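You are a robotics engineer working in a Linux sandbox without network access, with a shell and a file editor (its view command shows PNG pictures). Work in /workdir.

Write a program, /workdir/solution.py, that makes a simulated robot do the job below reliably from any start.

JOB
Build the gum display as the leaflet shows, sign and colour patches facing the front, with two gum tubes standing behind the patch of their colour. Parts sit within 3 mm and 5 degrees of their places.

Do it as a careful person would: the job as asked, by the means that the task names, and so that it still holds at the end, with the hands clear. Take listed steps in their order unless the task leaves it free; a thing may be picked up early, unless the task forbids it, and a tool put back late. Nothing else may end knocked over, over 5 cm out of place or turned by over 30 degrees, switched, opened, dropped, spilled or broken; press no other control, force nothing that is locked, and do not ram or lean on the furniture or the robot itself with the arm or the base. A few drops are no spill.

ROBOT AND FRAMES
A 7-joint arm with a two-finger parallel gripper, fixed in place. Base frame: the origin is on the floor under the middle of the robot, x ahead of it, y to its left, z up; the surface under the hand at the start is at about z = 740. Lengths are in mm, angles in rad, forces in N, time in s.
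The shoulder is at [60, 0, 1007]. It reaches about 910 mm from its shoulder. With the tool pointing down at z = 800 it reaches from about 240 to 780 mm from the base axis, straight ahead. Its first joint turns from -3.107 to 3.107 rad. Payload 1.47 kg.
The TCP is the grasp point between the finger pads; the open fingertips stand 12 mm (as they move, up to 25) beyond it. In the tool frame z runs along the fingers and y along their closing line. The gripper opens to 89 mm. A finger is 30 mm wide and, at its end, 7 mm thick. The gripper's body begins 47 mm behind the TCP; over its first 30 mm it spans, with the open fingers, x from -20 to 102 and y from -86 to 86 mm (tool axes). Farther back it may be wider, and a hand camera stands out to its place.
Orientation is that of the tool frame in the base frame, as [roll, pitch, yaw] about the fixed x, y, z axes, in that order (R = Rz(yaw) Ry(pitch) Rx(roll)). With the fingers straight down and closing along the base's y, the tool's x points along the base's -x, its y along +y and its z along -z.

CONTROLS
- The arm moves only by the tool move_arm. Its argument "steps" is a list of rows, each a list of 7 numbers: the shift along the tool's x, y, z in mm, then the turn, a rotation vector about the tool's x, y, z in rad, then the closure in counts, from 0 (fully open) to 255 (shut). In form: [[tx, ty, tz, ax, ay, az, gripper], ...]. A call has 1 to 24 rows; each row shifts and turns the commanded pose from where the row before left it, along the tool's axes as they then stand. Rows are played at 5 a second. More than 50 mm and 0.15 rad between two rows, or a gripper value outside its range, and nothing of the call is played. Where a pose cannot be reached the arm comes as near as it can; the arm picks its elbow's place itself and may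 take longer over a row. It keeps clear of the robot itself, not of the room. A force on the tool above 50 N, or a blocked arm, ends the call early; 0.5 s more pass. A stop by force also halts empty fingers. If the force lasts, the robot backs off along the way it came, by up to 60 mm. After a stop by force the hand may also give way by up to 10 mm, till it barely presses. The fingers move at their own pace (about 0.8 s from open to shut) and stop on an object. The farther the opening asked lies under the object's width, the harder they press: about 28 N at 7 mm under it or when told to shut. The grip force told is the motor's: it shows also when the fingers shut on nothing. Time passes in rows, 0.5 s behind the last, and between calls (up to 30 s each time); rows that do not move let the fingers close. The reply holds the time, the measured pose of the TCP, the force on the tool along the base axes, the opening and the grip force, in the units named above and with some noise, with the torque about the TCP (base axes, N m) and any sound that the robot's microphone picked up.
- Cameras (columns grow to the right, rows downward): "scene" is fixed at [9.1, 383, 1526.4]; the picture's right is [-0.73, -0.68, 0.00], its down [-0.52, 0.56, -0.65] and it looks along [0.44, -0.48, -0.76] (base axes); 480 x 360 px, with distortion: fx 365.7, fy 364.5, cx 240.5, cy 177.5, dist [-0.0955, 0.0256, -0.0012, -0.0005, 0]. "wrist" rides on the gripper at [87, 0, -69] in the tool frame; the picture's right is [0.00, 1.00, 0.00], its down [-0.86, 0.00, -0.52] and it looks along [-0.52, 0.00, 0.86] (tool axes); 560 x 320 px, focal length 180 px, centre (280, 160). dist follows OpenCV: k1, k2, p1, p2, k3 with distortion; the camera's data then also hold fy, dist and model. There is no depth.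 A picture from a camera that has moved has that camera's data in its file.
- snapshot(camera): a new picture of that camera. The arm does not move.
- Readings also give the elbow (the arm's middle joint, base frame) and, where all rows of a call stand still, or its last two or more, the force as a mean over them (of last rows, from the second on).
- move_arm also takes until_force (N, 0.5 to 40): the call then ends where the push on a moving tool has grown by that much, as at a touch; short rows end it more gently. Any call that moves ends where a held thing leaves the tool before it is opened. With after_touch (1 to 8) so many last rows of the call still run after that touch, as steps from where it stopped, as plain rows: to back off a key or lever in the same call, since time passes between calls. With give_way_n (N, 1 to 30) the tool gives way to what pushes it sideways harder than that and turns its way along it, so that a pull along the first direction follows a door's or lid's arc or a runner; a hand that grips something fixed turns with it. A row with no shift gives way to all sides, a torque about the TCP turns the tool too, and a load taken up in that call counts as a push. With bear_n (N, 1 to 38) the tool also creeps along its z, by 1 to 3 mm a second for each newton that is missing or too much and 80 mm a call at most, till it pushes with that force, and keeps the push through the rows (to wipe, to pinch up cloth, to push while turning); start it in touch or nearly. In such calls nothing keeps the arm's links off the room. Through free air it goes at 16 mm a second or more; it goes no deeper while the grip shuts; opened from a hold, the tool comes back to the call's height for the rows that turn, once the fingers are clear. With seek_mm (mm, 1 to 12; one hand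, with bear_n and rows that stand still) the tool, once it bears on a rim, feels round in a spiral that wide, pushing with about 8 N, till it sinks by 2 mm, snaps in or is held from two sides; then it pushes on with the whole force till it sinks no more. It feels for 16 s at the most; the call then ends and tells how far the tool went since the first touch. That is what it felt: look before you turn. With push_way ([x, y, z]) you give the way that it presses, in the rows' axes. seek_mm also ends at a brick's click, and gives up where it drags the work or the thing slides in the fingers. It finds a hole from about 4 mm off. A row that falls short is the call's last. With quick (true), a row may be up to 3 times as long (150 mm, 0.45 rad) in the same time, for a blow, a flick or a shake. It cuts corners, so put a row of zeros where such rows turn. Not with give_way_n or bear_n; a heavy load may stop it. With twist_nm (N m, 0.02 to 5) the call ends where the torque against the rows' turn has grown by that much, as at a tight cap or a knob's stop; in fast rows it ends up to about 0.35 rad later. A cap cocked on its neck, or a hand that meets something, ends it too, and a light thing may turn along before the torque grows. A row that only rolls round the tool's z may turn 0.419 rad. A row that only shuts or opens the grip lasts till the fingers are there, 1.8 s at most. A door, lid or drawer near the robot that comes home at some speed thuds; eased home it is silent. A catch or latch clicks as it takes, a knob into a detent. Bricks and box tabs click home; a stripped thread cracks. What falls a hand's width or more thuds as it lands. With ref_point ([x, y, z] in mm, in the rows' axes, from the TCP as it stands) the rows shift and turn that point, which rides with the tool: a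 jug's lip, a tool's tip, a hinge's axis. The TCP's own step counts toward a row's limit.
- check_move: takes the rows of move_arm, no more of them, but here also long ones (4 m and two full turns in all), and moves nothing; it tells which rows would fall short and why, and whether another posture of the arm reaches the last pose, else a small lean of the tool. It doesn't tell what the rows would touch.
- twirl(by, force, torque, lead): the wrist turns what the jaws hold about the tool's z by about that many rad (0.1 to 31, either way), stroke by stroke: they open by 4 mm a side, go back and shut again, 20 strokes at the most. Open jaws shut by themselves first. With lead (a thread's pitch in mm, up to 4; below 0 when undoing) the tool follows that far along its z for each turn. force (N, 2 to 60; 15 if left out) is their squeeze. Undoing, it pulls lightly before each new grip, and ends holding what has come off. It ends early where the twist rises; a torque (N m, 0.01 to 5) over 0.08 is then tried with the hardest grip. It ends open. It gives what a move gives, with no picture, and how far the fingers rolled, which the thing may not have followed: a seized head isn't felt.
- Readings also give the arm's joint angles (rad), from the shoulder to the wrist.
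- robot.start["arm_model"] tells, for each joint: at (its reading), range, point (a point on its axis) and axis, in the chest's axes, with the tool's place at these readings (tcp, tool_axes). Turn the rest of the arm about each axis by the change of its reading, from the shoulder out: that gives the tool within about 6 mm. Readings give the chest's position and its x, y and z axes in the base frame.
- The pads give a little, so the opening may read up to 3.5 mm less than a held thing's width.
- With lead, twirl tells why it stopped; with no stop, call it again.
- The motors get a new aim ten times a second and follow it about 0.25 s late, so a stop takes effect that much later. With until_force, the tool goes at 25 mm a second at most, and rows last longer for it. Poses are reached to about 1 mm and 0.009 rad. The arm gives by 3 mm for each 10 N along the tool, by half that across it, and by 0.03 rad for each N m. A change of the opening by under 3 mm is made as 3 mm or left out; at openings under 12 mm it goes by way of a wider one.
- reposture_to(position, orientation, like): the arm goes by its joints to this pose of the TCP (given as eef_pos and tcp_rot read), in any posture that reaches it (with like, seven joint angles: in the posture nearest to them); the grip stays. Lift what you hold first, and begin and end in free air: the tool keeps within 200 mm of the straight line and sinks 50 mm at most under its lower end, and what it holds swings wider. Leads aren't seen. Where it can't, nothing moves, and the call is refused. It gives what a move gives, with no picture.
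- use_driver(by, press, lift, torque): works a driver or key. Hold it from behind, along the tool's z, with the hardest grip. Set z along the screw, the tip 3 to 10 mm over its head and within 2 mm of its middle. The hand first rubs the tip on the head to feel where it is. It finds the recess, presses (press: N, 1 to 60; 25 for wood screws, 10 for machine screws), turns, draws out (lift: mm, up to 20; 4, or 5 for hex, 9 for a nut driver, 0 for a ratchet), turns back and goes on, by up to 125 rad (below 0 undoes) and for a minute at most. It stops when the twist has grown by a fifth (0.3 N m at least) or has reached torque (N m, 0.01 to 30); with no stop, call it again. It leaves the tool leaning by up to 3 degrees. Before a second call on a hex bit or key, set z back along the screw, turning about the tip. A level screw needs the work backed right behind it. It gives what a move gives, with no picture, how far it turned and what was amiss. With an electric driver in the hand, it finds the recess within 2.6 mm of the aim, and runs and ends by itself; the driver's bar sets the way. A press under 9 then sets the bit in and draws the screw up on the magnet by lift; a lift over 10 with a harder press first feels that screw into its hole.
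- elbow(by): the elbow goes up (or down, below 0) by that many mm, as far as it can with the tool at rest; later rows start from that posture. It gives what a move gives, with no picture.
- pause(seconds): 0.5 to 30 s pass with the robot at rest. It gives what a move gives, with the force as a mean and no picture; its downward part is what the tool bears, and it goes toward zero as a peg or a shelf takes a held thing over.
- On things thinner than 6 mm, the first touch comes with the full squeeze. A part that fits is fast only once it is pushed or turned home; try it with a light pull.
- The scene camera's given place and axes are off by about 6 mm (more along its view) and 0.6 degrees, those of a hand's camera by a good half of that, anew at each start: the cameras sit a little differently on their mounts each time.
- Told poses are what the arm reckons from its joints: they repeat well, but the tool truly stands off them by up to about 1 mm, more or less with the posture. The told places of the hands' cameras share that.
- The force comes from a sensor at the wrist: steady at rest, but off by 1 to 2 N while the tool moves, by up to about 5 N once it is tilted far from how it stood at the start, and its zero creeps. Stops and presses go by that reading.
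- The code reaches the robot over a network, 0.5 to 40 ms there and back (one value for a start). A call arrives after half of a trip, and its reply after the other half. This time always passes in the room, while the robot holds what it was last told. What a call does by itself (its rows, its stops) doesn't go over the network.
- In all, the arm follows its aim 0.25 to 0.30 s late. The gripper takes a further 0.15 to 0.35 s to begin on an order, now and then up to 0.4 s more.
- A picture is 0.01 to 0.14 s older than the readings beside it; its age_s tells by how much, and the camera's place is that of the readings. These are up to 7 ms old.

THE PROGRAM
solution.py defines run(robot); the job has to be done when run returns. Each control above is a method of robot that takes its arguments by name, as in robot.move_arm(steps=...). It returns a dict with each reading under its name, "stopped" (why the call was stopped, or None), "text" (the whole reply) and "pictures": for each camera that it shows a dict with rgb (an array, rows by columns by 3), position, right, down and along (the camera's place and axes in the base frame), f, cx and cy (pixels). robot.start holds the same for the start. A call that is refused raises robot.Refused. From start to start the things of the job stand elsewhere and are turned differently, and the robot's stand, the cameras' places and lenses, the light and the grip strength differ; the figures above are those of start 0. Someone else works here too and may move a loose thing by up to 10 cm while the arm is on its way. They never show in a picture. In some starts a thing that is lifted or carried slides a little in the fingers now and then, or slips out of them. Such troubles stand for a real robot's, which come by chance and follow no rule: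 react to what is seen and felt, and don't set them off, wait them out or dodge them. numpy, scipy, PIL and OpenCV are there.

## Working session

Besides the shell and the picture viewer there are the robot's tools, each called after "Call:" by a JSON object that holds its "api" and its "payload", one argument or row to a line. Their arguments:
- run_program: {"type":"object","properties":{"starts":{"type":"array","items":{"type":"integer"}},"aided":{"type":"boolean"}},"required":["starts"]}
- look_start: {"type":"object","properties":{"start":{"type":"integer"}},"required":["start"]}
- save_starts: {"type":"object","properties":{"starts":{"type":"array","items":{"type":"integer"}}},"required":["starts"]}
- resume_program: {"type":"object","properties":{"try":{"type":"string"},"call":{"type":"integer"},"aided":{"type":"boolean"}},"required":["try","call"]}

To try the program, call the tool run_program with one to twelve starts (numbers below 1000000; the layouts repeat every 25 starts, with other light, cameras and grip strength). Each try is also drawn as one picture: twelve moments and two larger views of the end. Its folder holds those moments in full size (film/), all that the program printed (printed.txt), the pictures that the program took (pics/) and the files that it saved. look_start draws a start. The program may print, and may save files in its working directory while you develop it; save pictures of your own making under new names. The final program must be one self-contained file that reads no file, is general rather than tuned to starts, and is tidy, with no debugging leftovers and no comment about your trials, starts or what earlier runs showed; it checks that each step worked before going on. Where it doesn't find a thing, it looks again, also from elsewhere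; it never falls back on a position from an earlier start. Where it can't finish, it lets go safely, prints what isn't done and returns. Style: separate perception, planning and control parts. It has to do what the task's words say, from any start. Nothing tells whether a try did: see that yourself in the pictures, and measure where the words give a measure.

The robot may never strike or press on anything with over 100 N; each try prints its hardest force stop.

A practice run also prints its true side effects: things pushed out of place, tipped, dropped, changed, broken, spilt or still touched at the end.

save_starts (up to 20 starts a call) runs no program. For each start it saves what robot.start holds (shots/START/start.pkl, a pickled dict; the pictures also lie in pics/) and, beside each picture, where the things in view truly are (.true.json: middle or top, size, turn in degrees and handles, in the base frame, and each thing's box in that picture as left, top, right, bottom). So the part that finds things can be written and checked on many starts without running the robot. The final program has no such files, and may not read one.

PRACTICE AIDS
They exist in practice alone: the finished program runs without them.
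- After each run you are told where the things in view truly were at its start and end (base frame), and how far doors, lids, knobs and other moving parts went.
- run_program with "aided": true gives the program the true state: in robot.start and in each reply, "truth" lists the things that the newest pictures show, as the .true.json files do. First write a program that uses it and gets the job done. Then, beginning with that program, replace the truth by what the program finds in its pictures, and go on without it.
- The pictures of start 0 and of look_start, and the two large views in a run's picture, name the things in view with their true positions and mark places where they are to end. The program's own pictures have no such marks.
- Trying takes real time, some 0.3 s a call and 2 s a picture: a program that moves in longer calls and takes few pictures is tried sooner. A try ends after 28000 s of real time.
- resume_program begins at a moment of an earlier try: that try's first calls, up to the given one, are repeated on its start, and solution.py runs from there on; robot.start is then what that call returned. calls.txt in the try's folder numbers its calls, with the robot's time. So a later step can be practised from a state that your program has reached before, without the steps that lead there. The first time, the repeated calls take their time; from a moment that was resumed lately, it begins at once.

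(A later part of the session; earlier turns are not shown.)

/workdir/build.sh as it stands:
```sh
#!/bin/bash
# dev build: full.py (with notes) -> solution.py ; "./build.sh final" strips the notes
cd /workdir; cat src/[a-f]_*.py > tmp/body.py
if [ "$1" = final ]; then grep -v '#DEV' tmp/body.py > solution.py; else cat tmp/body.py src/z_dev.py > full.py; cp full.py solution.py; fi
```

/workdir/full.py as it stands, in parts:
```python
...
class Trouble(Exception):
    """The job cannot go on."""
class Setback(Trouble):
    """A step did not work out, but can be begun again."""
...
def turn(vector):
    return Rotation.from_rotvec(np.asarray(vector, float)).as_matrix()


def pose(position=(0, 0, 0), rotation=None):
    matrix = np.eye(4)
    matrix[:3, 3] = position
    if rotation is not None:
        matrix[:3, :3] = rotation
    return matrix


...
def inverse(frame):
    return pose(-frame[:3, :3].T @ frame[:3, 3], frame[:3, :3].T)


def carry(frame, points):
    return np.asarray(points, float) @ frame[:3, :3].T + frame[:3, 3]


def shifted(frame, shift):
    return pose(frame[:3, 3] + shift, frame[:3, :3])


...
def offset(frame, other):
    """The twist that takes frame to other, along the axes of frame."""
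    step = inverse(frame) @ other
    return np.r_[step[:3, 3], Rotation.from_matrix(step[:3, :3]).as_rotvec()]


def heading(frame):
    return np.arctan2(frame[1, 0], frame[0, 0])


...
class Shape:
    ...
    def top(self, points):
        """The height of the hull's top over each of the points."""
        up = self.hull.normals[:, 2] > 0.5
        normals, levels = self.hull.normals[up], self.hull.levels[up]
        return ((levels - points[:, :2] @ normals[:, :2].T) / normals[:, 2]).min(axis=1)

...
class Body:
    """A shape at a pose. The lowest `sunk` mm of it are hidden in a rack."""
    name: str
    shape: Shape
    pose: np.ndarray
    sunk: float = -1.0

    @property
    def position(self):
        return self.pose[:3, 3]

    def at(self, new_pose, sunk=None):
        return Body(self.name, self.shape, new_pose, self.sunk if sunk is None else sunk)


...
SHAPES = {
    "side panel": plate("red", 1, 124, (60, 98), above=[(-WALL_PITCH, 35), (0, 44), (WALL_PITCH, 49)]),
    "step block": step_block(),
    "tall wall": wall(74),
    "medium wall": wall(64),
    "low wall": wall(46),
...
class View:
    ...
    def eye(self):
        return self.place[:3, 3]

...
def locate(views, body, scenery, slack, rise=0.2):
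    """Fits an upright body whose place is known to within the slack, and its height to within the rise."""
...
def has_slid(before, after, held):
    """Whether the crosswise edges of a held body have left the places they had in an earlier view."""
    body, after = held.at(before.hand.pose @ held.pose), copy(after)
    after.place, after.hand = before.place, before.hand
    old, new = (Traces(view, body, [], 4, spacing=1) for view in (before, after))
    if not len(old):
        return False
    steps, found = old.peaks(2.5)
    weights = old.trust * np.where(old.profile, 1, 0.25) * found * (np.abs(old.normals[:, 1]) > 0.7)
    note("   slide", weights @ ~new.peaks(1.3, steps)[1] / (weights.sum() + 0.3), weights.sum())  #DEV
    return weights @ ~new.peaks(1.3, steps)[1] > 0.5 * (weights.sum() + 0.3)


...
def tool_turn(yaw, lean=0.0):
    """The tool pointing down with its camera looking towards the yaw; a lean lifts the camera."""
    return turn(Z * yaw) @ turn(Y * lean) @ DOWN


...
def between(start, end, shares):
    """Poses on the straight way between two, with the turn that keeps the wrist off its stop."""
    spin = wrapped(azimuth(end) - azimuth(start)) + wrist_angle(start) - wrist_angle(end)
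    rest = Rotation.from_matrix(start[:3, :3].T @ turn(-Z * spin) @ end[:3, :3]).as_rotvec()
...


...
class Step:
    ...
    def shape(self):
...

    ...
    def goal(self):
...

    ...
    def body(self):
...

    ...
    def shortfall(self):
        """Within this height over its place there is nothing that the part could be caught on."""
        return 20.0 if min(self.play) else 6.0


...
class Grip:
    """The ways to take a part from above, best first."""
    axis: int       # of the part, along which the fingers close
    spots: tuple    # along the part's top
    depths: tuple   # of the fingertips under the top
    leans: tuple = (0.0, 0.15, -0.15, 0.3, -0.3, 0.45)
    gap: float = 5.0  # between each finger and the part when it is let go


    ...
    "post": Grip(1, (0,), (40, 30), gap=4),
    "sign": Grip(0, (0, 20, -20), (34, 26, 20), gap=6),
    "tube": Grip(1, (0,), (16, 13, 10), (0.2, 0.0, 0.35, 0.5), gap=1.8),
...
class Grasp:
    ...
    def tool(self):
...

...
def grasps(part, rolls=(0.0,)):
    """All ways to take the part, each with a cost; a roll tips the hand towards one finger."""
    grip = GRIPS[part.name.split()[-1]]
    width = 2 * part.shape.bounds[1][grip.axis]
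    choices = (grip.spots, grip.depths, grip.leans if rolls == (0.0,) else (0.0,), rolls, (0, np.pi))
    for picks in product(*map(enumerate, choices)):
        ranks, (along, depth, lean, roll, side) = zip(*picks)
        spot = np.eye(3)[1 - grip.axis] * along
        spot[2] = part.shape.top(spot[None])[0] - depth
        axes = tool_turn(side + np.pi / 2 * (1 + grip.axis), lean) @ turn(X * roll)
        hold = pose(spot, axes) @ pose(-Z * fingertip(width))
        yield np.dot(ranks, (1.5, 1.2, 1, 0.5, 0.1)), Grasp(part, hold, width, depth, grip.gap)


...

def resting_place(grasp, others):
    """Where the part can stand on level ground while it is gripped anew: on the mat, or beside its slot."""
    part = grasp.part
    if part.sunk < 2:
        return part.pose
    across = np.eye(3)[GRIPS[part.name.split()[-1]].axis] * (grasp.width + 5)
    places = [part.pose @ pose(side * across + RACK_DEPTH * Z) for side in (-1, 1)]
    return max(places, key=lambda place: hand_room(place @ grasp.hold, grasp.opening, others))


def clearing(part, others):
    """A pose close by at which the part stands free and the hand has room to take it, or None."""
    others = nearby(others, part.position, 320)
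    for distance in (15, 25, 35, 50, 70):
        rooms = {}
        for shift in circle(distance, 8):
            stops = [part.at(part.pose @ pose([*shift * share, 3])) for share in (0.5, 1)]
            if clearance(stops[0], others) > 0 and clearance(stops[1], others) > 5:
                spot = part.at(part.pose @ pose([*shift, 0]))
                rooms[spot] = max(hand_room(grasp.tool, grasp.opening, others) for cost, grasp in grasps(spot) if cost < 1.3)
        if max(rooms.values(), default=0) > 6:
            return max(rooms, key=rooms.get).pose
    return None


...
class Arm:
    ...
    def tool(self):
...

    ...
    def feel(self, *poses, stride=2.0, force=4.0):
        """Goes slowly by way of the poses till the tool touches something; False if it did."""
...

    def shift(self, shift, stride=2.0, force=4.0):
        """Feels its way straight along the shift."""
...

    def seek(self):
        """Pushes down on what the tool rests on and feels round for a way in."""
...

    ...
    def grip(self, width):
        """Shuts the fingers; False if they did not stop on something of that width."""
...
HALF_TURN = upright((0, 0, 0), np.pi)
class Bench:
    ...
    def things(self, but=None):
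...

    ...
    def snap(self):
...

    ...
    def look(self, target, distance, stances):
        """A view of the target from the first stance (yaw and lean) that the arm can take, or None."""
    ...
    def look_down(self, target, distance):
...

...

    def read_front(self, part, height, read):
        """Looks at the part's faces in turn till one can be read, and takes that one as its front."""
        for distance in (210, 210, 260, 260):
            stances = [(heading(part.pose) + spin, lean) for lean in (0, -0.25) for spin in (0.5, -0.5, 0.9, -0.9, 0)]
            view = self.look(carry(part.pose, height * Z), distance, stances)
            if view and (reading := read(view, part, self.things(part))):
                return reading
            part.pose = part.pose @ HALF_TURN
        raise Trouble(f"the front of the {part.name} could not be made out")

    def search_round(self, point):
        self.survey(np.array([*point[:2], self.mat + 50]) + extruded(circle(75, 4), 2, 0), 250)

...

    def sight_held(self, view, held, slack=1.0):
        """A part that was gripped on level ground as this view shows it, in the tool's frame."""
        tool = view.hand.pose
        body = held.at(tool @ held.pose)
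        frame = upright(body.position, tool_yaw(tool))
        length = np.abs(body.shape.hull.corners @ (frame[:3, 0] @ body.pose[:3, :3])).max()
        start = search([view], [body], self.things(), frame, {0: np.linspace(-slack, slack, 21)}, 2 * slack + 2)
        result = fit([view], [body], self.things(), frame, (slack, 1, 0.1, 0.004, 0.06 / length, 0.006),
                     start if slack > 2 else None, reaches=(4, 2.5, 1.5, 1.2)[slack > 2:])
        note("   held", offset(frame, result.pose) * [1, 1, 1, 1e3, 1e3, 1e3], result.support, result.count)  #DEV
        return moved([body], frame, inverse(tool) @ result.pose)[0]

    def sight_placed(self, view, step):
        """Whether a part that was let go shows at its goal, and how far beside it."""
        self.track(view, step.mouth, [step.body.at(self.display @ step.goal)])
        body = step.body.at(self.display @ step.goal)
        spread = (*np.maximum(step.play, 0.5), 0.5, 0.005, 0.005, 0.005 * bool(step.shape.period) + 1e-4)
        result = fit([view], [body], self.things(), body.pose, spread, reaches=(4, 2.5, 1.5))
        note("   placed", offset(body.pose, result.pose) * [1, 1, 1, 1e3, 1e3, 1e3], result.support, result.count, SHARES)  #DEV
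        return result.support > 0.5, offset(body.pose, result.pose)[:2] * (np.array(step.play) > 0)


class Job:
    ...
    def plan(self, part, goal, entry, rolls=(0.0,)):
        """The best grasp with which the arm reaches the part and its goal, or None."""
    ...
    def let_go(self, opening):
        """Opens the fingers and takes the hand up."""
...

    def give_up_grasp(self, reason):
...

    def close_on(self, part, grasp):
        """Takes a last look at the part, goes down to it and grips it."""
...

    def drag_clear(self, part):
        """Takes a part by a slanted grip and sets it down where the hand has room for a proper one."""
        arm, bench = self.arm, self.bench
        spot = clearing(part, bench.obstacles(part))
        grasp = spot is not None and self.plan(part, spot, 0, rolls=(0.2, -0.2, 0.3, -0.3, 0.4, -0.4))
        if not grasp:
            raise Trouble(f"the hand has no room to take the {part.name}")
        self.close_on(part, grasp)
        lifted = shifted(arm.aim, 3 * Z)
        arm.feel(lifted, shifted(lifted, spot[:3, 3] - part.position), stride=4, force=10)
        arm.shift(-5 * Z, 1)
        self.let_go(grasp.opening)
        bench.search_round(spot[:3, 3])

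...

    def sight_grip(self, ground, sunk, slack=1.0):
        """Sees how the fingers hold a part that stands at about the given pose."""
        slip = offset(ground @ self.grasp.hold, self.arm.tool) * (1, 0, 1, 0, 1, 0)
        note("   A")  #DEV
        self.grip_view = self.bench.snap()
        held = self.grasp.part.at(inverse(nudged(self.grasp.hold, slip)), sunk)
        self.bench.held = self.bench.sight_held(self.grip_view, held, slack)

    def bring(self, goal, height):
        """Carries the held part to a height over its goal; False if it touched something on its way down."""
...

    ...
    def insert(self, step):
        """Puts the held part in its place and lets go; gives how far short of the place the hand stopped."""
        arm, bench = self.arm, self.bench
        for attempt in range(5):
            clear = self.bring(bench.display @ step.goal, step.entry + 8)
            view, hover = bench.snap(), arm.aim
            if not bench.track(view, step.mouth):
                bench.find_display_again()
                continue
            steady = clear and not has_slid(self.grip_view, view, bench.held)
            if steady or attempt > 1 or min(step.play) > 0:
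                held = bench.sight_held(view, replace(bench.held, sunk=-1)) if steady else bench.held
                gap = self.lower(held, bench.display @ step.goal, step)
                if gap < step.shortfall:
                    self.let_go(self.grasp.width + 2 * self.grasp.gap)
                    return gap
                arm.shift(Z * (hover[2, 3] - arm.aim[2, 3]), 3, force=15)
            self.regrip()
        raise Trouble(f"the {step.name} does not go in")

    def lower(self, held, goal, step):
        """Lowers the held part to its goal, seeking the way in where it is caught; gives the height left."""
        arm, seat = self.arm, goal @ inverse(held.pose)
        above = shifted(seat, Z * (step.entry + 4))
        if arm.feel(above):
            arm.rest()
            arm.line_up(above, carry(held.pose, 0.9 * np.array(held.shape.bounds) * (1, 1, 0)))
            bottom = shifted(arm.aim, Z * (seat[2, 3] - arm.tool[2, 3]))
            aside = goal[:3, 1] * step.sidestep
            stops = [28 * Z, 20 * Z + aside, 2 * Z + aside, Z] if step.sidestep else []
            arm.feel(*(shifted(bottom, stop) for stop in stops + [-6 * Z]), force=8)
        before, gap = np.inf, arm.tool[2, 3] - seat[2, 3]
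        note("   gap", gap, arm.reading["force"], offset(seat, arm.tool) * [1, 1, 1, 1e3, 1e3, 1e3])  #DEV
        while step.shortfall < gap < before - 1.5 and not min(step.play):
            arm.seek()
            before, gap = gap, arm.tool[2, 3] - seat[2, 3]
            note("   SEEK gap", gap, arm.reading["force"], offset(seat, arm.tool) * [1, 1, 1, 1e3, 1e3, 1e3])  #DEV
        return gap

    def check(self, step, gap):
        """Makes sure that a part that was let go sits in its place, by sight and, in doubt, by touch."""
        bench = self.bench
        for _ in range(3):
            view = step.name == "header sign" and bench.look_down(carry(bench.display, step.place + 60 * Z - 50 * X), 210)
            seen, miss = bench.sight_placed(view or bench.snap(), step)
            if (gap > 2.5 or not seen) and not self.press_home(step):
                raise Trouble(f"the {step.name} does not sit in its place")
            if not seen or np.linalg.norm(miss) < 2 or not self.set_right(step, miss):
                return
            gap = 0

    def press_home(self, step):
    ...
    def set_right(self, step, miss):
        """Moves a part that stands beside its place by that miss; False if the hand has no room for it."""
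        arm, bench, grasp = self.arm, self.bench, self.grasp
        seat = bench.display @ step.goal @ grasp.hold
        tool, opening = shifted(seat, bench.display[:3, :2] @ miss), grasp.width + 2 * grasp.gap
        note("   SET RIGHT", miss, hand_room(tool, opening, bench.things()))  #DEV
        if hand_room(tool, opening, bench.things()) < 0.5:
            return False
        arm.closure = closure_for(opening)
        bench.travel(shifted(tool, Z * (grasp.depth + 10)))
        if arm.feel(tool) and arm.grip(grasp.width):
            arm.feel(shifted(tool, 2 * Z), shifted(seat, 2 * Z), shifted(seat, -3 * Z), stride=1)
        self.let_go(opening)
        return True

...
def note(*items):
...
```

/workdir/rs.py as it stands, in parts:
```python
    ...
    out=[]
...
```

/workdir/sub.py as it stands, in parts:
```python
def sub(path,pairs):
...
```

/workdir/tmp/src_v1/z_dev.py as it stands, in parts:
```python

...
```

View /workdir/tmp/a.png

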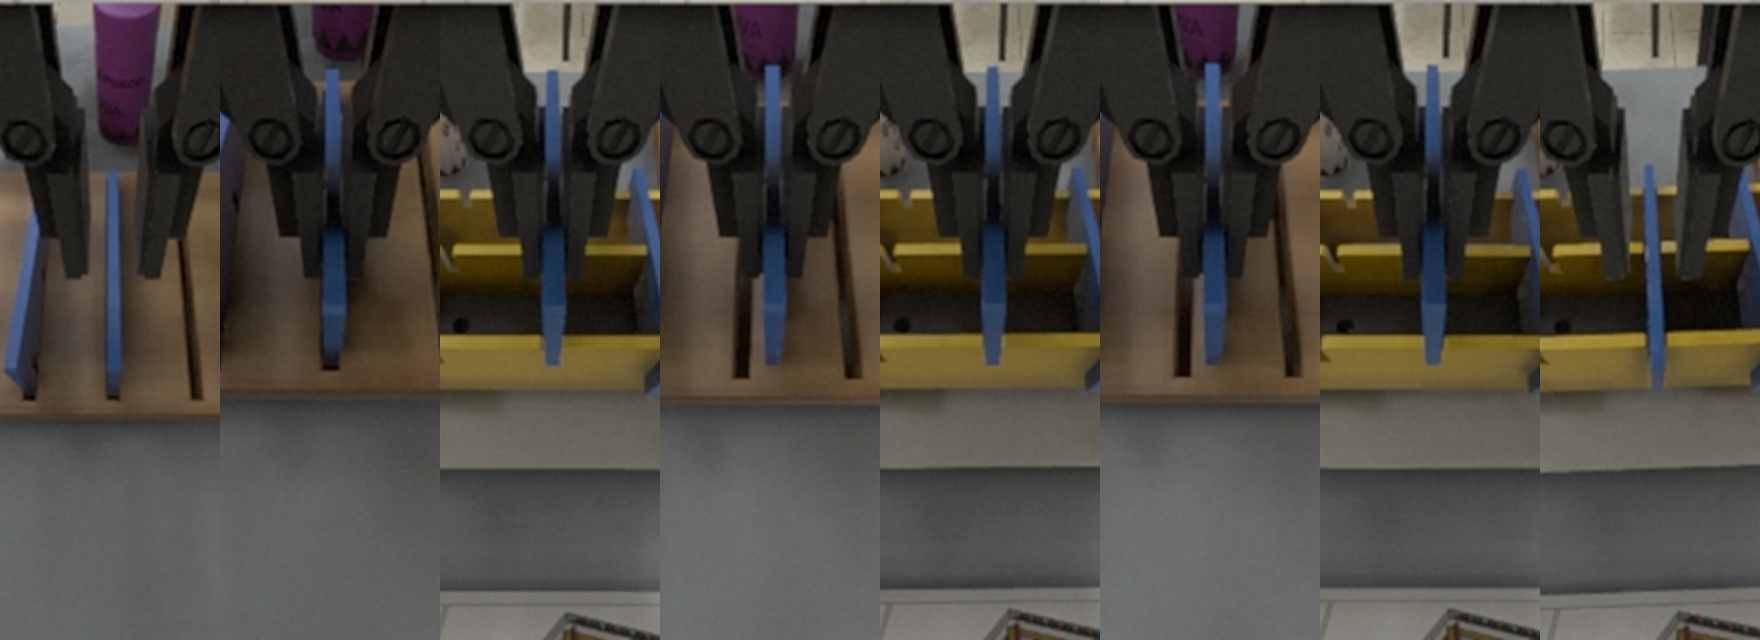

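```bash
cd /workdir && python - <<'E'
from sub import *
sub('src/c_find.py',[("> 0.5 * (weights.sum() + 0.3)","> 0.5 * weights.sum() + 0.3")])
between('src/d_plan.py','\n\ndef clearing(',None,'')
sub('src/d_plan.py',[('''"sign": Grip(0, (0, 20, -20), (34, 26, 20), gap=6),''','''"sign": Grip(0, (15,), (34, 26, 20), gap=6),'''),
('''        spot = np.eye(3)[1 - grip.axis] * along
        spot[2] = part.shape.top(spot[None])[0] - depth
        axes = tool_turn(side + np.pi / 2 * (1 + grip.axis), lean) @ turn(X * roll)
''','''        yaw = side + np.pi / 2 * (1 + grip.axis)
        spot = along * (X if part.shape.period > np.pi else -tool_turn(yaw)[:, 0])
        spot[2] = part.shape.top(spot[None])[0] - depth
        axes = tool_turn(yaw, lean) @ turn(X * roll)
'''),
('''    spots: tuple    # along the part's top
''','''    spots: tuple    # along the top: on a lopsided part to its back, else towards the camera's side
'''),
('-tool_turn(yaw)[:, 0])','tool_turn(yaw)[:, 0])'),
('''def resting_place(''','''STAGE = pose((-25, 0, 0))  # a bare place on the base, before the walls go in


def resting_place('''),
])
between('src/f_job.py','    def read_front(','    def search_round','''    def look_at_front(self, frame, point, distance):
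        stances = [(heading(frame) + spin, lean) for lean in (0, -0.25) for spin in (0.7, -0.7, 0, 1.0, -1.0)]
        return self.look(carry(frame, point), distance, stances)

    def read_front(self, part, height, read):
        """Looks at the part's faces in turn till one can be read, and takes that one as its front."""
        for distance in (210, 210, 260, 260):
            view = self.look_at_front(part.pose, height * Z, distance)
            if view and (reading := read(view, part, self.things(part))):
                return reading
            part.pose = part.pose @ HALF_TURN
        raise Trouble(f"the front of the {part.name} could not be made out")

''')
between('src/f_job.py','    def drag_clear(','    def sight_grip(','''    def set_aside(self, part):
        """Takes a part out of a tight spot by a slanted grip, and sets it down where the hand has room."""
        arm, bench = self.arm, self.bench
        stage = bench.display @ STAGE
        grasp = part.name == "step block" and self.plan(part, stage, 85, rolls=(0.2, -0.2, 0.3, -0.3, 0.4, -0.4))
        if not grasp:
            raise Trouble(f"the hand has no room to take the {part.name}")
        self.close_on(part, grasp)
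        arm.shift(12 * Z, 4, force=15)
        if self.bring(stage, 14):
            arm.shift(-18 * Z)
        note("   staged", arm.tool[2, 3] - (stage @ grasp.hold)[2, 3])  #DEV
        self.let_go(grasp.opening)
        seen = locate([bench.snap()], part.at(stage), bench.things(), 10)
        note("   staged at", offset(stage, seen.pose), seen.support)  #DEV
        bench.loose.append(part.at(seen.pose))

    def pick(self, part, step):
        arm, bench = self.arm, self.bench
        grasp = self.plan(part, bench.display @ step.goal @ pose(Y * step.sidestep), step.entry)
        if not grasp:
            self.set_aside(part)
            raise Setback("it had to be set aside first")
        self.close_on(part, grasp)
        self.sight_grip(part.pose, part.sunk + 2)
        if not arm.shift(Z * (part.sunk + 10), 4, force=15):
            arm.feel(self.grasp.tool)
            self.give_up_grasp("it did not come free")

''')
sub('src/f_job.py',[("replace(bench.held, sunk=-1))","replace(bench.held, sunk=-1), 0.2)"),
("def sight_held(self, view, held, slack=1.0):","def sight_held(self, view, held, slack):"),
('''        while step.shortfall < gap < before - 1.5 and not min(step.play):
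            arm.seek()
            before, gap = gap, arm.tool[2, 3] - seat[2, 3]
            note("   SEEK gap", gap, arm.reading["force"], offset(seat, arm.tool) * [1, 1, 1, 1e3, 1e3, 1e3])  #DEV
        return gap
''','''        while step.shortfall < gap < before - 1.5 and not min(step.play):
            arm.seek()
            before, gap = gap, arm.tool[2, 3] - seat[2, 3]
            note("   SEEK gap", gap, arm.reading["force"], offset(seat, arm.tool) * [1, 1, 1, 1e3, 1e3, 1e3])  #DEV
            if np.linalg.norm((arm.tool - seat)[:2, 3]) > 4.5:
                break
        miss = (arm.tool - seat)[:3, 3] @ goal[:3, :2] * step.free
        if gap < step.shortfall and np.linalg.norm(miss) > 1.5:
            self.shift_seated(-goal[:3, :2] @ miss)
        return gap

    def shift_seated(self, shift):
        """Moves a held part that is down in its place a little to the side."""
        note("   SHIFT", shift)  #DEV
        lifted = shifted(self.arm.aim, 3 * Z)
        self.arm.feel(lifted, shifted(lifted, shift), stride=1.5, force=15)
        self.arm.shift(-6 * Z, 1, force=8)
'''),
('''            arm.feel(shifted(tool, 2 * Z), shifted(seat, 2 * Z), shifted(seat, -3 * Z), stride=1)
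''','''            self.shift_seated((seat - tool)[:3, 3])
'''),
("offset(body.pose, result.pose)[:2] * (np.array(step.play) > 0)","offset(body.pose, result.pose)[:2] * step.free"),
("bench.look_down(carry(bench.display, step.place + 60 * Z - 50 * X), 210)","bench.look_at_front(bench.display, step.mouth, 260)"),
('''            if not seen or np.linalg.norm(miss) < 2 or''','''            if not seen or np.linalg.norm(miss) < 2.2 or'''),
])
sub('src/d_plan.py',[('''    @property
    def shortfall(self):''','''    @property
    def free(self):
        return np.array(self.play) > 0

    @property
    def shortfall(self):'''),("20.0 if min(self.play) else 6.0","20.0 if self.free.all() else 6.0")])
sub('src/f_job.py',[("attempt > 1 or min(step.play) > 0","attempt > 1 or step.free.all()"),("and not min(step.play):","and not step.free.all():")])
E
./build.sh && python - <<'E'
from full import *
for n in ('header sign','tall wall','side panel','step block'):
    p=Body(n,SHAPES[n],pose())
    for c,g in sorted(grasps(p),key=lambda x:x[0])[:2]: print(n,c,g.hold[:3,3],inverse(g.hold)[:3,3])
E
```

```text
header sign 0.0 [ -0.   -15.    62.49] [-15.     0.    62.49]
header sign 0.1 [ 0.   15.   62.49] [-15.     0.    62.49]
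tall wall 0.0 [ 0.    0.   68.62] [ 0.    0.   68.62]
tall wall 0.1 [ 0.    0.   68.62] [ 0.    0.   68.62]
side panel 0.0 [ 5.    0.   73.15] [-5.    0.   73.15]
side panel 0.1 [ 5.    0.   73.15] [ 5.   -0.   73.15]
step block 0.0 [ 0.    0.   30.07] [ 0.    0.   30.07]
step block 0.1 [ 0.    0.   30.07] [ 0.    0.   30.07]
```

```bash
cd /workdir && sed -i 's/"sign": Grip(0, (15,)/"sign": Grip(0, (20,)/' src/d_plan.py && ./build.sh
```

```text
(no output)
```

Call:
{"api": "run_program", "payload": {
  "starts": [4,16,23,9,10,6],
  "aided": true
}}

```text
start 4: the program ran to its end; ended at 1026 s after 598 calls; force stops 0; side effects: none; picture: runs/024_start4/film.png
truly, at the start (base frame, mm): side panel middle [613.0, 210.0, 802.0], turned -45.0 degrees; side panel middle [694.0, 130.0, 802.0], turned -45.0 degrees; step block middle [303.0, 472.0, 763.0], turned 132.0 degrees; low wall middle [193.0, 344.0, 776.0], turned -45.0 degrees; medium wall middle [247.0, 398.0, 785.0], turned -45.0 degrees; tall wall middle [220.0, 371.0, 790.0], turned -45.0 degrees; lane divider middle [586.0, 237.0, 777.0], turned -45.0 degrees; lane divider middle [640.0, 183.0, 777.0], turned -45.0 degrees; lane divider middle [667.0, 156.0, 777.0], turned -45.0 degrees; sign post middle [329.0, 576.0, 820.0], turned -45.0 degrees; sign post middle [385.0, 520.0, 820.0], turned -45.0 degrees; header sign middle [274.0, 425.0, 789.0], turned -45.0 degrees; teal gum tube middle [499.0, 149.0, 787.0], turned -10.0 degrees; teal gum tube middle [499.0, 52.0, 787.0], turned -61.0 degrees; orange gum tube middle [595.0, 52.0, 787.0], turned 24.0 degrees; orange gum tube middle [403.0, 149.0, 787.0], turned -95.0 degrees
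truly, at the end (base frame, mm): side panel middle [555.0, 286.0, 806.0], turned -45.0 degrees; side panel middle [420.0, 420.0, 806.0], turned -45.0 degrees; step block middle [505.0, 370.0, 785.0], turned 135.0 degrees; low wall middle [453.0, 319.0, 794.0], turned -45.0 degrees; medium wall middle [487.0, 353.0, 803.0], turned -45.0 degrees; tall wall middle [521.0, 387.0, 808.0], turned -45.0 degrees; lane divider middle [454.0, 387.0, 825.0], turned -46.0 degrees; lane divider middle [487.0, 353.0, 825.0], turned -45.0 degrees; lane divider middle [521.0, 319.0, 825.0], turned -45.0 degrees; sign post middle [488.0, 460.0, 824.0], turned -45.0 degrees; sign post middle [595.0, 354.0, 824.0], turned -45.0 degrees; header sign middle [541.0, 407.0, 898.0], turned -45.0 degrees; teal gum tube middle [452.0, 420.0, 837.0], turned 17.0 degrees; teal gum tube middle [420.0, 388.0, 809.0], turned -20.0 degrees; orange gum tube middle [453.0, 353.0, 809.0], turned 65.0 degrees; orange gum tube middle [485.0, 388.0, 837.0], turned -72.0 degrees
step block: it slipped out of the fingers
step block: it had to be set aside first; trying again

start 16: the program ran to its end; ended at 607 s after 406 calls; force stops 0; side effects: none; picture: runs/024_start16/film.png
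truly, at the start (base frame, mm): side panel middle [482.0, -335.0, 802.0], turned -90.0 degrees; side panel middle [482.0, -449.0, 802.0], turned -90.0 degrees; step block middle [435.0, 82.0, 763.0], turned 93.0 degrees; low wall middle [280.0, 57.0, 776.0], turned -90.0 degrees; medium wall middle [356.0, 57.0, 785.0], turned -90.0 degrees; tall wall middle [318.0, 57.0, 790.0], turned -90.0 degrees; lane divider middle [482.0, -297.0, 777.0], turned -90.0 degrees; lane divider middle [482.0, -373.0, 777.0], turned -90.0 degrees; lane divider middle [482.0, -411.0, 777.0], turned -90.0 degrees; sign post middle [540.0, 125.0, 820.0], turned -90.0 degrees; sign post middle [540.0, 45.0, 820.0], turned -90.0 degrees; header sign middle [394.0, 57.0, 789.0], turned -90.0 degrees; teal gum tube middle [358.0, -298.0, 787.0], turned -55.0 degrees; teal gum tube middle [290.0, -366.0, 787.0], turned -106.0 degrees; orange gum tube middle [358.0, -434.0, 787.0], turned -21.0 degrees; orange gum tube middle [298.0, -216.0, 787.0], turned 124.0 degrees
truly, at the end (base frame, mm): side panel middle [495.0, -240.0, 806.0], turned -90.0 degrees; side panel middle [495.0, -50.0, 806.0], turned -90.0 degrees; step block middle [519.0, -145.0, 785.0], turned 90.0 degrees; low wall middle [447.0, -145.0, 794.0], turned -90.0 degrees; medium wall middle [495.0, -145.0, 803.0], turned -90.0 degrees; tall wall middle [543.0, -145.0, 808.0], turned -90.0 degrees; lane divider middle [495.0, -98.0, 825.0], turned -90.0 degrees; lane divider middle [495.0, -145.0, 825.0], turned -90.0 degrees; lane divider middle [477.0, -421.0, 767.0], turned -95.0 degrees; sign post middle [540.0, 125.0, 820.0], turned -90.0 degrees; sign post middle [540.0, 45.0, 820.0], turned -90.0 degrees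; header sign middle [394.0, 57.0, 789.0], turned -90.0 degrees; teal gum tube middle [358.0, -298.0, 787.0], turned -55.0 degrees; teal gum tube middle [290.0, -366.0, 787.0], turned -106.0 degrees; orange gum tube middle [358.0, -434.0, 787.0], turned -21.0 degrees; orange gum tube middle [298.0, -216.0, 787.0], turned 124.0 degrees
step block: it had to be set aside first; trying again
lane divider: it slipped out of the fingers
Not finished: no lane divider was found

start 23: the program ran to its end; ended at 1139 s after 710 calls; force stops 0; side effects: none; picture: runs/024_start23/film.png
truly, at the start (base frame, mm): side panel middle [578.0, 245.0, 802.0], turned -45.0 degrees; side panel middle [658.0, 165.0, 802.0], turned -45.0 degrees; step block middle [360.0, 623.0, 763.0], turned 136.0 degrees; low wall middle [158.0, 380.0, 776.0], turned -45.0 degrees; medium wall middle [211.0, 433.0, 785.0], turned -45.0 degrees; tall wall middle [184.0, 407.0, 790.0], turned -45.0 degrees; lane divider middle [551.0, 272.0, 777.0], turned -45.0 degrees; lane divider middle [605.0, 219.0, 777.0], turned -45.0 degrees; lane divider middle [631.0, 192.0, 777.0], turned -45.0 degrees; sign post middle [293.0, 612.0, 820.0], turned -45.0 degrees; sign post middle [350.0, 555.0, 820.0], turned -45.0 degrees; header sign middle [238.0, 460.0, 789.0], turned -45.0 degrees; teal gum tube middle [464.0, 184.0, 787.0], turned -10.0 degrees; teal gum tube middle [464.0, 88.0, 787.0], turned -61.0 degrees; orange gum tube middle [560.0, 88.0, 787.0], turned 24.0 degrees; orange gum tube middle [368.0, 184.0, 787.0], turned -95.0 degrees
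truly, at the end (base frame, mm): side panel middle [520.0, 322.0, 806.0], turned -45.0 degrees; side panel middle [386.0, 456.0, 806.0], turned -45.0 degrees; step block middle [469.0, 406.0, 785.0], turned 135.0 degrees; low wall middle [419.0, 355.0, 794.0], turned -45.0 degrees; medium wall middle [453.0, 389.0, 803.0], turned -45.0 degrees; tall wall middle [487.0, 423.0, 808.0], turned -45.0 degrees; lane divider middle [419.0, 422.0, 825.0], turned -46.0 degrees; lane divider middle [453.0, 389.0, 825.0], turned -45.0 degrees; lane divider middle [486.0, 355.0, 825.0], turned -45.0 degrees; sign post middle [454.0, 496.0, 824.0], turned -45.0 degrees; sign post middle [560.0, 390.0, 824.0], turned -45.0 degrees; header sign middle [507.0, 443.0, 898.0], turned -45.0 degrees; teal gum tube middle [419.0, 455.0, 837.0], turned 15.0 degrees; teal gum tube middle [386.0, 423.0, 809.0], turned -24.0 degrees; orange gum tube middle [418.0, 388.0, 809.0], turned 59.0 degrees; orange gum tube middle [452.0, 422.0, 837.0], turned -74.0 degrees
lane divider: it slipped out of the fingers
lane divider: it slipped out of the fingers
sign post: it slipped out of the fingers
sign post: it slipped out of the fingers
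purple gum tube: it slipped out of the fingers

start 9: the program ran to its end; ended at 902 s after 569 calls; force stops 0; side effects: none; picture: runs/024_start9/film.png
truly, at the start (base frame, mm): side panel middle [719.0, 104.0, 802.0], turned -45.0 degrees; side panel middle [800.0, 23.0, 802.0], turned -45.0 degrees; step block middle [409.0, 386.0, 763.0], turned -45.0 degrees; low wall middle [299.0, 238.0, 776.0], turned -45.0 degrees; medium wall middle [353.0, 292.0, 785.0], turned -45.0 degrees; tall wall middle [326.0, 265.0, 790.0], turned -45.0 degrees; lane divider middle [692.0, 131.0, 777.0], turned -45.0 degrees; lane divider middle [746.0, 77.0, 777.0], turned -45.0 degrees; lane divider middle [773.0, 50.0, 777.0], turned -45.0 degrees; sign post middle [435.0, 470.0, 820.0], turned -45.0 degrees; sign post middle [491.0, 414.0, 820.0], turned -45.0 degrees; header sign middle [380.0, 319.0, 789.0], turned -45.0 degrees; teal gum tube middle [605.0, 43.0, 787.0], turned -10.0 degrees; teal gum tube middle [605.0, -54.0, 787.0], turned -61.0 degrees; orange gum tube middle [701.0, -54.0, 787.0], turned 24.0 degrees; orange gum tube middle [491.0, 50.0, 787.0], turned -37.0 degrees
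truly, at the end (base frame, mm): side panel middle [661.0, 180.0, 806.0], turned -45.0 degrees; side panel middle [527.0, 314.0, 806.0], turned -45.0 degrees; step block middle [612.0, 265.0, 785.0], turned -45.0 degrees; low wall middle [560.0, 213.0, 794.0], turned -45.0 degrees; medium wall middle [594.0, 247.0, 803.0], turned -45.0 degrees; tall wall middle [628.0, 281.0, 808.0], turned -45.0 degrees; lane divider middle [561.0, 281.0, 825.0], turned -45.0 degrees; lane divider middle [594.0, 247.0, 825.0], turned -45.0 degrees; lane divider middle [628.0, 213.0, 825.0], turned -45.0 degrees; sign post middle [595.0, 354.0, 824.0], turned -45.0 degrees; sign post middle [701.0, 248.0, 824.0], turned -45.0 degrees; header sign middle [648.0, 301.0, 898.0], turned -45.0 degrees; teal gum tube middle [560.0, 314.0, 837.0], turned 30.0 degrees; teal gum tube middle [525.0, 281.0, 809.0], turned -13.0 degrees; orange gum tube middle [559.0, 248.0, 809.0], turned 71.0 degrees; orange gum tube middle [593.0, 283.0, 837.0], turned 2.0 degrees
step block: the fingers met something on their way down; trying again
step block: it had to be set aside first; trying again

start 10: the program ran to its end; ended at 910 s after 576 calls; force stops 0; side effects: none; picture: runs/024_start10/film.png
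truly, at the start (base frame, mm): side panel middle [684.0, 210.0, 802.0], turned -45.0 degrees; side panel middle [764.0, 130.0, 802.0], turned -45.0 degrees; step block middle [373.0, 492.0, 763.0], turned -45.0 degrees; low wall middle [264.0, 344.0, 776.0], turned -45.0 degrees; medium wall middle [317.0, 398.0, 785.0], turned -45.0 degrees; tall wall middle [291.0, 371.0, 790.0], turned -45.0 degrees; lane divider middle [657.0, 237.0, 777.0], turned -45.0 degrees; lane divider middle [711.0, 183.0, 777.0], turned -45.0 degrees; lane divider middle [737.0, 156.0, 777.0], turned -45.0 degrees; sign post middle [399.0, 576.0, 820.0], turned -45.0 degrees; sign post middle [456.0, 520.0, 820.0], turned -45.0 degrees; header sign middle [344.0, 425.0, 789.0], turned -45.0 degrees; teal gum tube middle [570.0, 149.0, 787.0], turned -10.0 degrees; teal gum tube middle [570.0, 52.0, 787.0], turned -61.0 degrees; orange gum tube middle [666.0, 52.0, 787.0], turned 24.0 degrees; orange gum tube middle [474.0, 149.0, 787.0], turned -95.0 degrees
truly, at the end (base frame, mm): side panel middle [626.0, 287.0, 806.0], turned -45.0 degrees; side panel middle [491.0, 421.0, 806.0], turned -45.0 degrees; step block middle [575.0, 371.0, 785.0], turned -45.0 degrees; low wall middle [524.0, 320.0, 794.0], turned -45.0 degrees; medium wall middle [558.0, 354.0, 803.0], turned -45.0 degrees; tall wall middle [593.0, 388.0, 808.0], turned -45.0 degrees; lane divider middle [525.0, 387.0, 825.0], turned -45.0 degrees; lane divider middle [558.0, 354.0, 825.0], turned -45.0 degrees; lane divider middle [592.0, 321.0, 825.0], turned -45.0 degrees; sign post middle [559.0, 461.0, 824.0], turned -45.0 degrees; sign post middle [665.0, 355.0, 824.0], turned -45.0 degrees; header sign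 middle [613.0, 407.0, 898.0], turned -45.0 degrees; teal gum tube middle [524.0, 420.0, 837.0], turned 19.0 degrees; teal gum tube middle [490.0, 387.0, 809.0], turned -20.0 degrees; orange gum tube middle [524.0, 353.0, 809.0], turned 65.0 degrees; orange gum tube middle [557.0, 386.0, 837.0], turned -70.0 degrees

start 6: the program ran to its end; ended at 5 s after 50 calls; force stops 0; side effects: none; picture: runs/024_start6/film.png
truly, at the start (base frame, mm): side panel middle [613.0, 210.0, 802.0], turned -45.0 degrees; side panel middle [694.0, 130.0, 802.0], turned -45.0 degrees; step block middle [303.0, 492.0, 763.0], turned -45.0 degrees; low wall middle [193.0, 344.0, 776.0], turned -45.0 degrees; medium wall middle [247.0, 398.0, 785.0], turned -45.0 degrees; tall wall middle [220.0, 371.0, 790.0], turned -45.0 degrees; lane divider middle [586.0, 237.0, 777.0], turned -45.0 degrees; lane divider middle [640.0, 183.0, 777.0], turned -45.0 degrees; lane divider middle [667.0, 156.0, 777.0], turned -45.0 degrees; sign post middle [329.0, 576.0, 820.0], turned -45.0 degrees; sign post middle [385.0, 520.0, 820.0], turned -45.0 degrees; header sign middle [274.0, 425.0, 789.0], turned -45.0 degrees; teal gum tube middle [499.0, 149.0, 787.0], turned -10.0 degrees; teal gum tube middle [499.0, 52.0, 787.0], turned -61.0 degrees; orange gum tube middle [595.0, 52.0, 787.0], turned 24.0 degrees; orange gum tube middle [395.0, 159.0, 787.0], turned -1.0 degrees
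truly, at the end (base frame, mm): side panel middle [613.0, 210.0, 802.0], turned -45.0 degrees; side panel middle [694.0, 130.0, 802.0], turned -45.0 degrees; step block middle [303.0, 492.0, 763.0], turned -45.0 degrees; low wall middle [193.0, 344.0, 776.0], turned -45.0 degrees; medium wall middle [247.0, 398.0, 785.0], turned -45.0 degrees; tall wall middle [220.0, 371.0, 790.0], turned -45.0 degrees; lane divider middle [586.0, 237.0, 777.0], turned -45.0 degrees; lane divider middle [640.0, 183.0, 777.0], turned -45.0 degrees; lane divider middle [667.0, 156.0, 777.0], turned -45.0 degrees; sign post middle [329.0, 576.0, 820.0], turned -45.0 degrees; sign post middle [385.0, 520.0, 820.0], turned -45.0 degrees; header sign middle [274.0, 425.0, 789.0], turned -45.0 degrees; teal gum tube middle [499.0, 149.0, 787.0], turned -10.0 degrees; teal gum tube middle [499.0, 52.0, 787.0], turned -61.0 degrees; orange gum tube middle [595.0, 52.0, 787.0], turned 24.0 degrees; orange gum tube middle [395.0, 159.0, 787.0], turned -1.0 degrees
Not finished: the display's base was not found
```

```bash
cd /workdir; python rs.py runs/024_*; grep -h "staged" runs/024_*/log.txt
```

```text
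## runs/024_start10 
 |panel@63 g13.0 SEEK0.5(-2.2,-0.8) p(-0.5,-0.7)0.87  |panel@88 g11.4 SEEK-0.2(-1.2,-0.1) p(-0.2,0.2)0.89  |step block@111 g0.6 p(0.1,-1.1)0.98  |tall wall@135 g0.8 p(-0.1,-0.8)0.90  |medium wall@160 g1.0 p(-0.4,-0.5)0.93  |low wall@185 g0.9 p(0.1,-1.1)0.86  |divider@215 g-0.1 p(0.5,0.2)0.87  |divider@240 g0.1 p(-0.2,0.2)0.87  |divider@265 g0.2 p(-0.2,0.1)0.73  |sign post@294 g-0.0 p(-0.3,-0.2)0.93  |sign post@317 g-0.1 p(0.0,0.1)0.93  |header sign@341 SLID0.80 REGRIP touched 2.48 g-1.7 p(0.5,1.2)0.59  |teal@390 g0.1 p(-1.3,0.1)0.79  |orange@412 g0.3 p(-1.3,-0.1)0.84  |purple@437 g0.4 p(-1.4,-0.4)0.76  |white@458 g0.2 p(1.1,-0.4)0.96  |teal@478 g-0.0 p(-1.1,-0.3)0.76  |orange@504 D(-0.2,-0.0,2)0.69 g-0.0 p(-0.5,-0.7)0.93  |purple@531 g0.6 p(-1.0,-0.7)0.76  |white@553 g0.7 p(0.2,0.1)0.96
## runs/024_start16 step block: it had to be set aside first; trying again | lane divider: it slipped out of the fingers | Not finished: no lane divider was found
 |panel@59 g0.0 p(0.4,0.2)0.65  |panel@83 g0.4 p(-0.1,0.3)0.77  |step block@108 g0.0 p(0.2,-0.1)0.91  |tall wall@149 g-0.0 p(0.1,-0.1)0.87  |medium wall@171 g-0.3 p(0.7,-0.1)0.71  |low wall@197 SLID0.74 REGRIP touched 17.0 g-1.9 p(0.4,-0.2)0.79  |divider@239 g0.3 p(-0.1,-0.4)0.66  |divider@264 g0.2 p(-0.4,-0.0)0.57  |divider@285 g44.4 SEEK42.1(0.3,-3.0) SEEK19.0(-1.2,-2.3) SEEK17.6(-2.3,-2.6) REGRIP SOUND 308 elbow: [209.0, -124.0, 1233.2] | joints allow a turn about t DROPPED at [ 501.5 -420.   917.5] from [ 480.53 -411.3   752.33]
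## runs/024_start23 lane divider: it slipped out of the fingers | lane divider: it slipped out of the fingers | sign post: it slipped out of the fingers | sign post: it slipped out of the fingers | purple gum tube: it slipped out of the fingers
 |panel@58 g12.1 SEEK0.1(-0.5,0.5) p(-0.3,-0.3)0.76  |panel@78 g11.9 SEEK0.2(-1.5,-0.4) p(-0.1,0.4)0.69  |step block@99 g-0.2 p(0.1,0.0)0.86  |tall wall@123 SLID0.41 g-0.0 p(-0.0,-0.1)0.92  |medium wall@143 SLID0.80 REGRIP touched 4.84 g28.1 SEEK-1.9(-3.5,-0.3) p(0.3,-0.2)0.90  |low wall@185 g0.2 p(0.4,-0.2)0.83  |divider@215 D(0.4,-0.2,1)0.67 SLID0.39 g-0.2 p(-0.2,0.0)0.73  |divider@240 DROPPED at [620.5 236.3 936.1] from [604.04 218.17 752.99] g13.5 SEEK13.4(3.9,-0.9) REGRIP touched 2.45 g21.7 SEEK21.2(-0.3,1.6) REGRIP touched -0.05 g21.7 SEEK-2.3(-3.1,0.3) p(-0.4,0.1)0.86  |divider@328 SOUND 337  | elbow: [207.9, 77.8, 1253.0] | joints allow a turn about  DROPPED at [525.6 350.4 929.4] from [632.72 192.68 753.04] g-5.8 p(-0.2,0.6)0.73  |sign post@373 DROPPED at [ 350.   555.3 1048.3] from [349.46 555.33 753.09] g0.2 p(0.3,0.1)0.81  |sign post@417 SOUND 426 , 195.0, 1201.7] | joints allow a turn about the tool's z of DROPPED at [ 334.2  583.2 1019. ] from [293.04 611.83 752.9 ] g0.3 p(-0.0,0.4)0.64  |header sign@463 g-0.2 p(0.2,1.4)0.91  |teal@489 g0.1 p(-1.9,-0.3)0.79  |orange@516 g-0.1 p(-1.6,0.2)0.92  |purple@541 g0.5 p(-2.5,0.3)0.82 SET RIGHT [-2.47  0.26] -0.56  |white@566 g0.0 p(-2.5,0.5)0.92 SET RIGHT [-2.48  0.54] -0.84  |teal@586 D(0.1,-0.1,3)0.61 g0.6 D(0.2,0.1,-4)0.65 p(-0.6,0.1)0.73  |orange@612 D(-0.8,0.0,1)0.68 g0.1 D(0.3,0.1,3)0.62 p(-0.6,0.1)0.92  |purple@634 DROPPED at [507.3  40.  959.7] from [512.48  39.96 749.2 ] D(-0.7,0.1,-1)0.56 g-0.0 D(0.7,0.3,2)0.66 p(-3.6,-0.7)0.75 SET RIGHT [-3.64 -0.73] 0.43  |white@684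 D(-1.1,0.2,-6)0.60 g0.1 D(0.5,-0.3,4)0.62 p(-2.9,0.4)0.96 SET RIGHT [-2.94  0.43] -0.73
## runs/024_start4 step block: it slipped out of the fingers | step block: it had to be set aside first; trying again
 |panel@60 g0.8 p(-0.2,-0.3)0.71  |panel@81 g11.2 SEEK0.4(-1.4,-0.2) p(-0.0,0.5)0.76  |step block@103 DROPPED at [296.1 487.3 906.3] from [302.51 471.78 749.16] g4.1 p(0.1,-0.1)0.98 PRESS True -0.17  |tall wall@170 g0.2 p(0.1,-0.5)0.89  |medium wall@190 g6.4 SEEK6.4(1.0,1.8) REGRIP touched 9.71 D(-2.4,-0.7,-5)0.60 g11.8 SEEK-1.9(-4.1,-2.7) p(0.5,-0.1)0.80  |low wall@245 g-0.0 p(0.4,-0.3)0.79  |divider@270 g0.3 p(0.2,0.0)0.87  |divider@290 g0.0 p(-0.4,0.1)0.73  |divider@315 SLID0.62 g0.4 p(-0.2,-0.2)0.73  |sign post@335 g-0.1 p(0.1,-0.1)0.64  |sign post@356 D(-2.2,-0.6,15)0.80 g-0.0 p(0.1,0.2)0.70  |header sign@377 g-0.1 p(0.3,0.5)0.85  |teal@403 g0.4 p(-1.7,-0.8)0.82  |orange@425 g-0.1 p(-0.6,0.6)0.93  |purple@446 g0.3 p(-1.3,0.3)0.93  |white@472 g-0.1 p(0.6,-0.2)0.94  |teal@497 D(-0.8,-0.3,5)0.61 SLID0.96 g5.4 D(0.3,-0.0,-3)0.69 p(-0.4,0.7)0.79 PRESS True -0.02  |orange@522 g0.5 D(-0.2,-0.1,-1)0.64 p(-0.6,0.1)0.93  |purple@547 g0.2 p(-0.4,0.2)0.72  |white@573 g0.0 D(-0.1,-0.1,2)0.66 p(-1.6,-0.0)0.96
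## runs/024_start6 Not finished: the display's base was not found

## runs/024_start9 step block: the fingers met something on their way down; trying again | step block: it had to be set aside first; trying again
 |panel@59 g18.3 SEEK5.7(-2.8,0.5) p(-0.5,-0.4)0.77 PRESS True 2.12  |panel@82 g0.3 p(0.4,0.4)0.87  |step block@112 g0.5 p(0.7,-0.7)0.96  |tall wall@172 g-0.1 p(-0.1,0.1)0.94  |medium wall@197 g27.9 SEEK0.2(-0.8,0.9) p(0.0,-1.0)0.91  |low wall@222 g0.1 p(-0.0,-0.4)0.95  |divider@251 g0.1 p(0.4,-0.1)0.85  |divider@276 g24.1 SEEK0.1(-0.3,0.5) p(-0.2,-0.2)0.72  |divider@304 g0.1 p(0.0,0.2)0.72  |sign post@327 g0.3 p(0.1,0.2)0.62  |sign post@352 g0.3 p(-0.1,0.4)0.80  |header sign@371 g-0.1 p(0.7,0.2)0.89  |teal@401 g-0.1 p(-1.1,0.4)0.73  |orange@421 g-0.0 p(0.0,-0.1)0.91  |purple@441 g0.2 p(-0.6,0.0)0.69  |white@461 g0.1 p(0.0,0.2)0.94  |teal@481 g0.1 p(-0.7,0.3)0.79  |orange@502 g0.1 p(0.5,0.8)0.87  |purple@523 g0.4 p(-1.1,0.8)0.70  |white@543 g0.1 p(0.8,-0.0)0.96
   staged 1.14
   staged at [ 1.12  0.11  0.03  0.    0.   -0.  ] 0.88
   staged 3.71
   staged at [ 1.92 -0.26 -0.03 -0.    0.   -0.  ] 0.97
   staged 0.62
   staged at [ 1.42  0.05  0.18 -0.    0.   -0.01] 0.94
```

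```bash
cd /workdir && ls && wc -l src/*.py
```

```text
ab.py
ba1.py
ba2.py
ba3.py
ba4.py
build.sh
devfit.py
devlib.py
dv.py
exp1.py
exp2.py
exp3.py
full.py
head_dev.py
kv.py
montage.py
pics
rs.py
runs
shots
solution.py
src
start0
sub.py
t_a.py
t_base.py
t_bias.py
t_c.py
t_d.py
t_held.py
t_plan.py
t_s.py
t_s2.py
t_survey.py
t_v.py
tmp
  402 src/a_model.py
  274 src/b_edges.py
  172 src/c_find.py
  233 src/d_plan.py
  132 src/e_arm.py
  503 src/f_job.py
   36 src/z_dev.py
 1752 total
```

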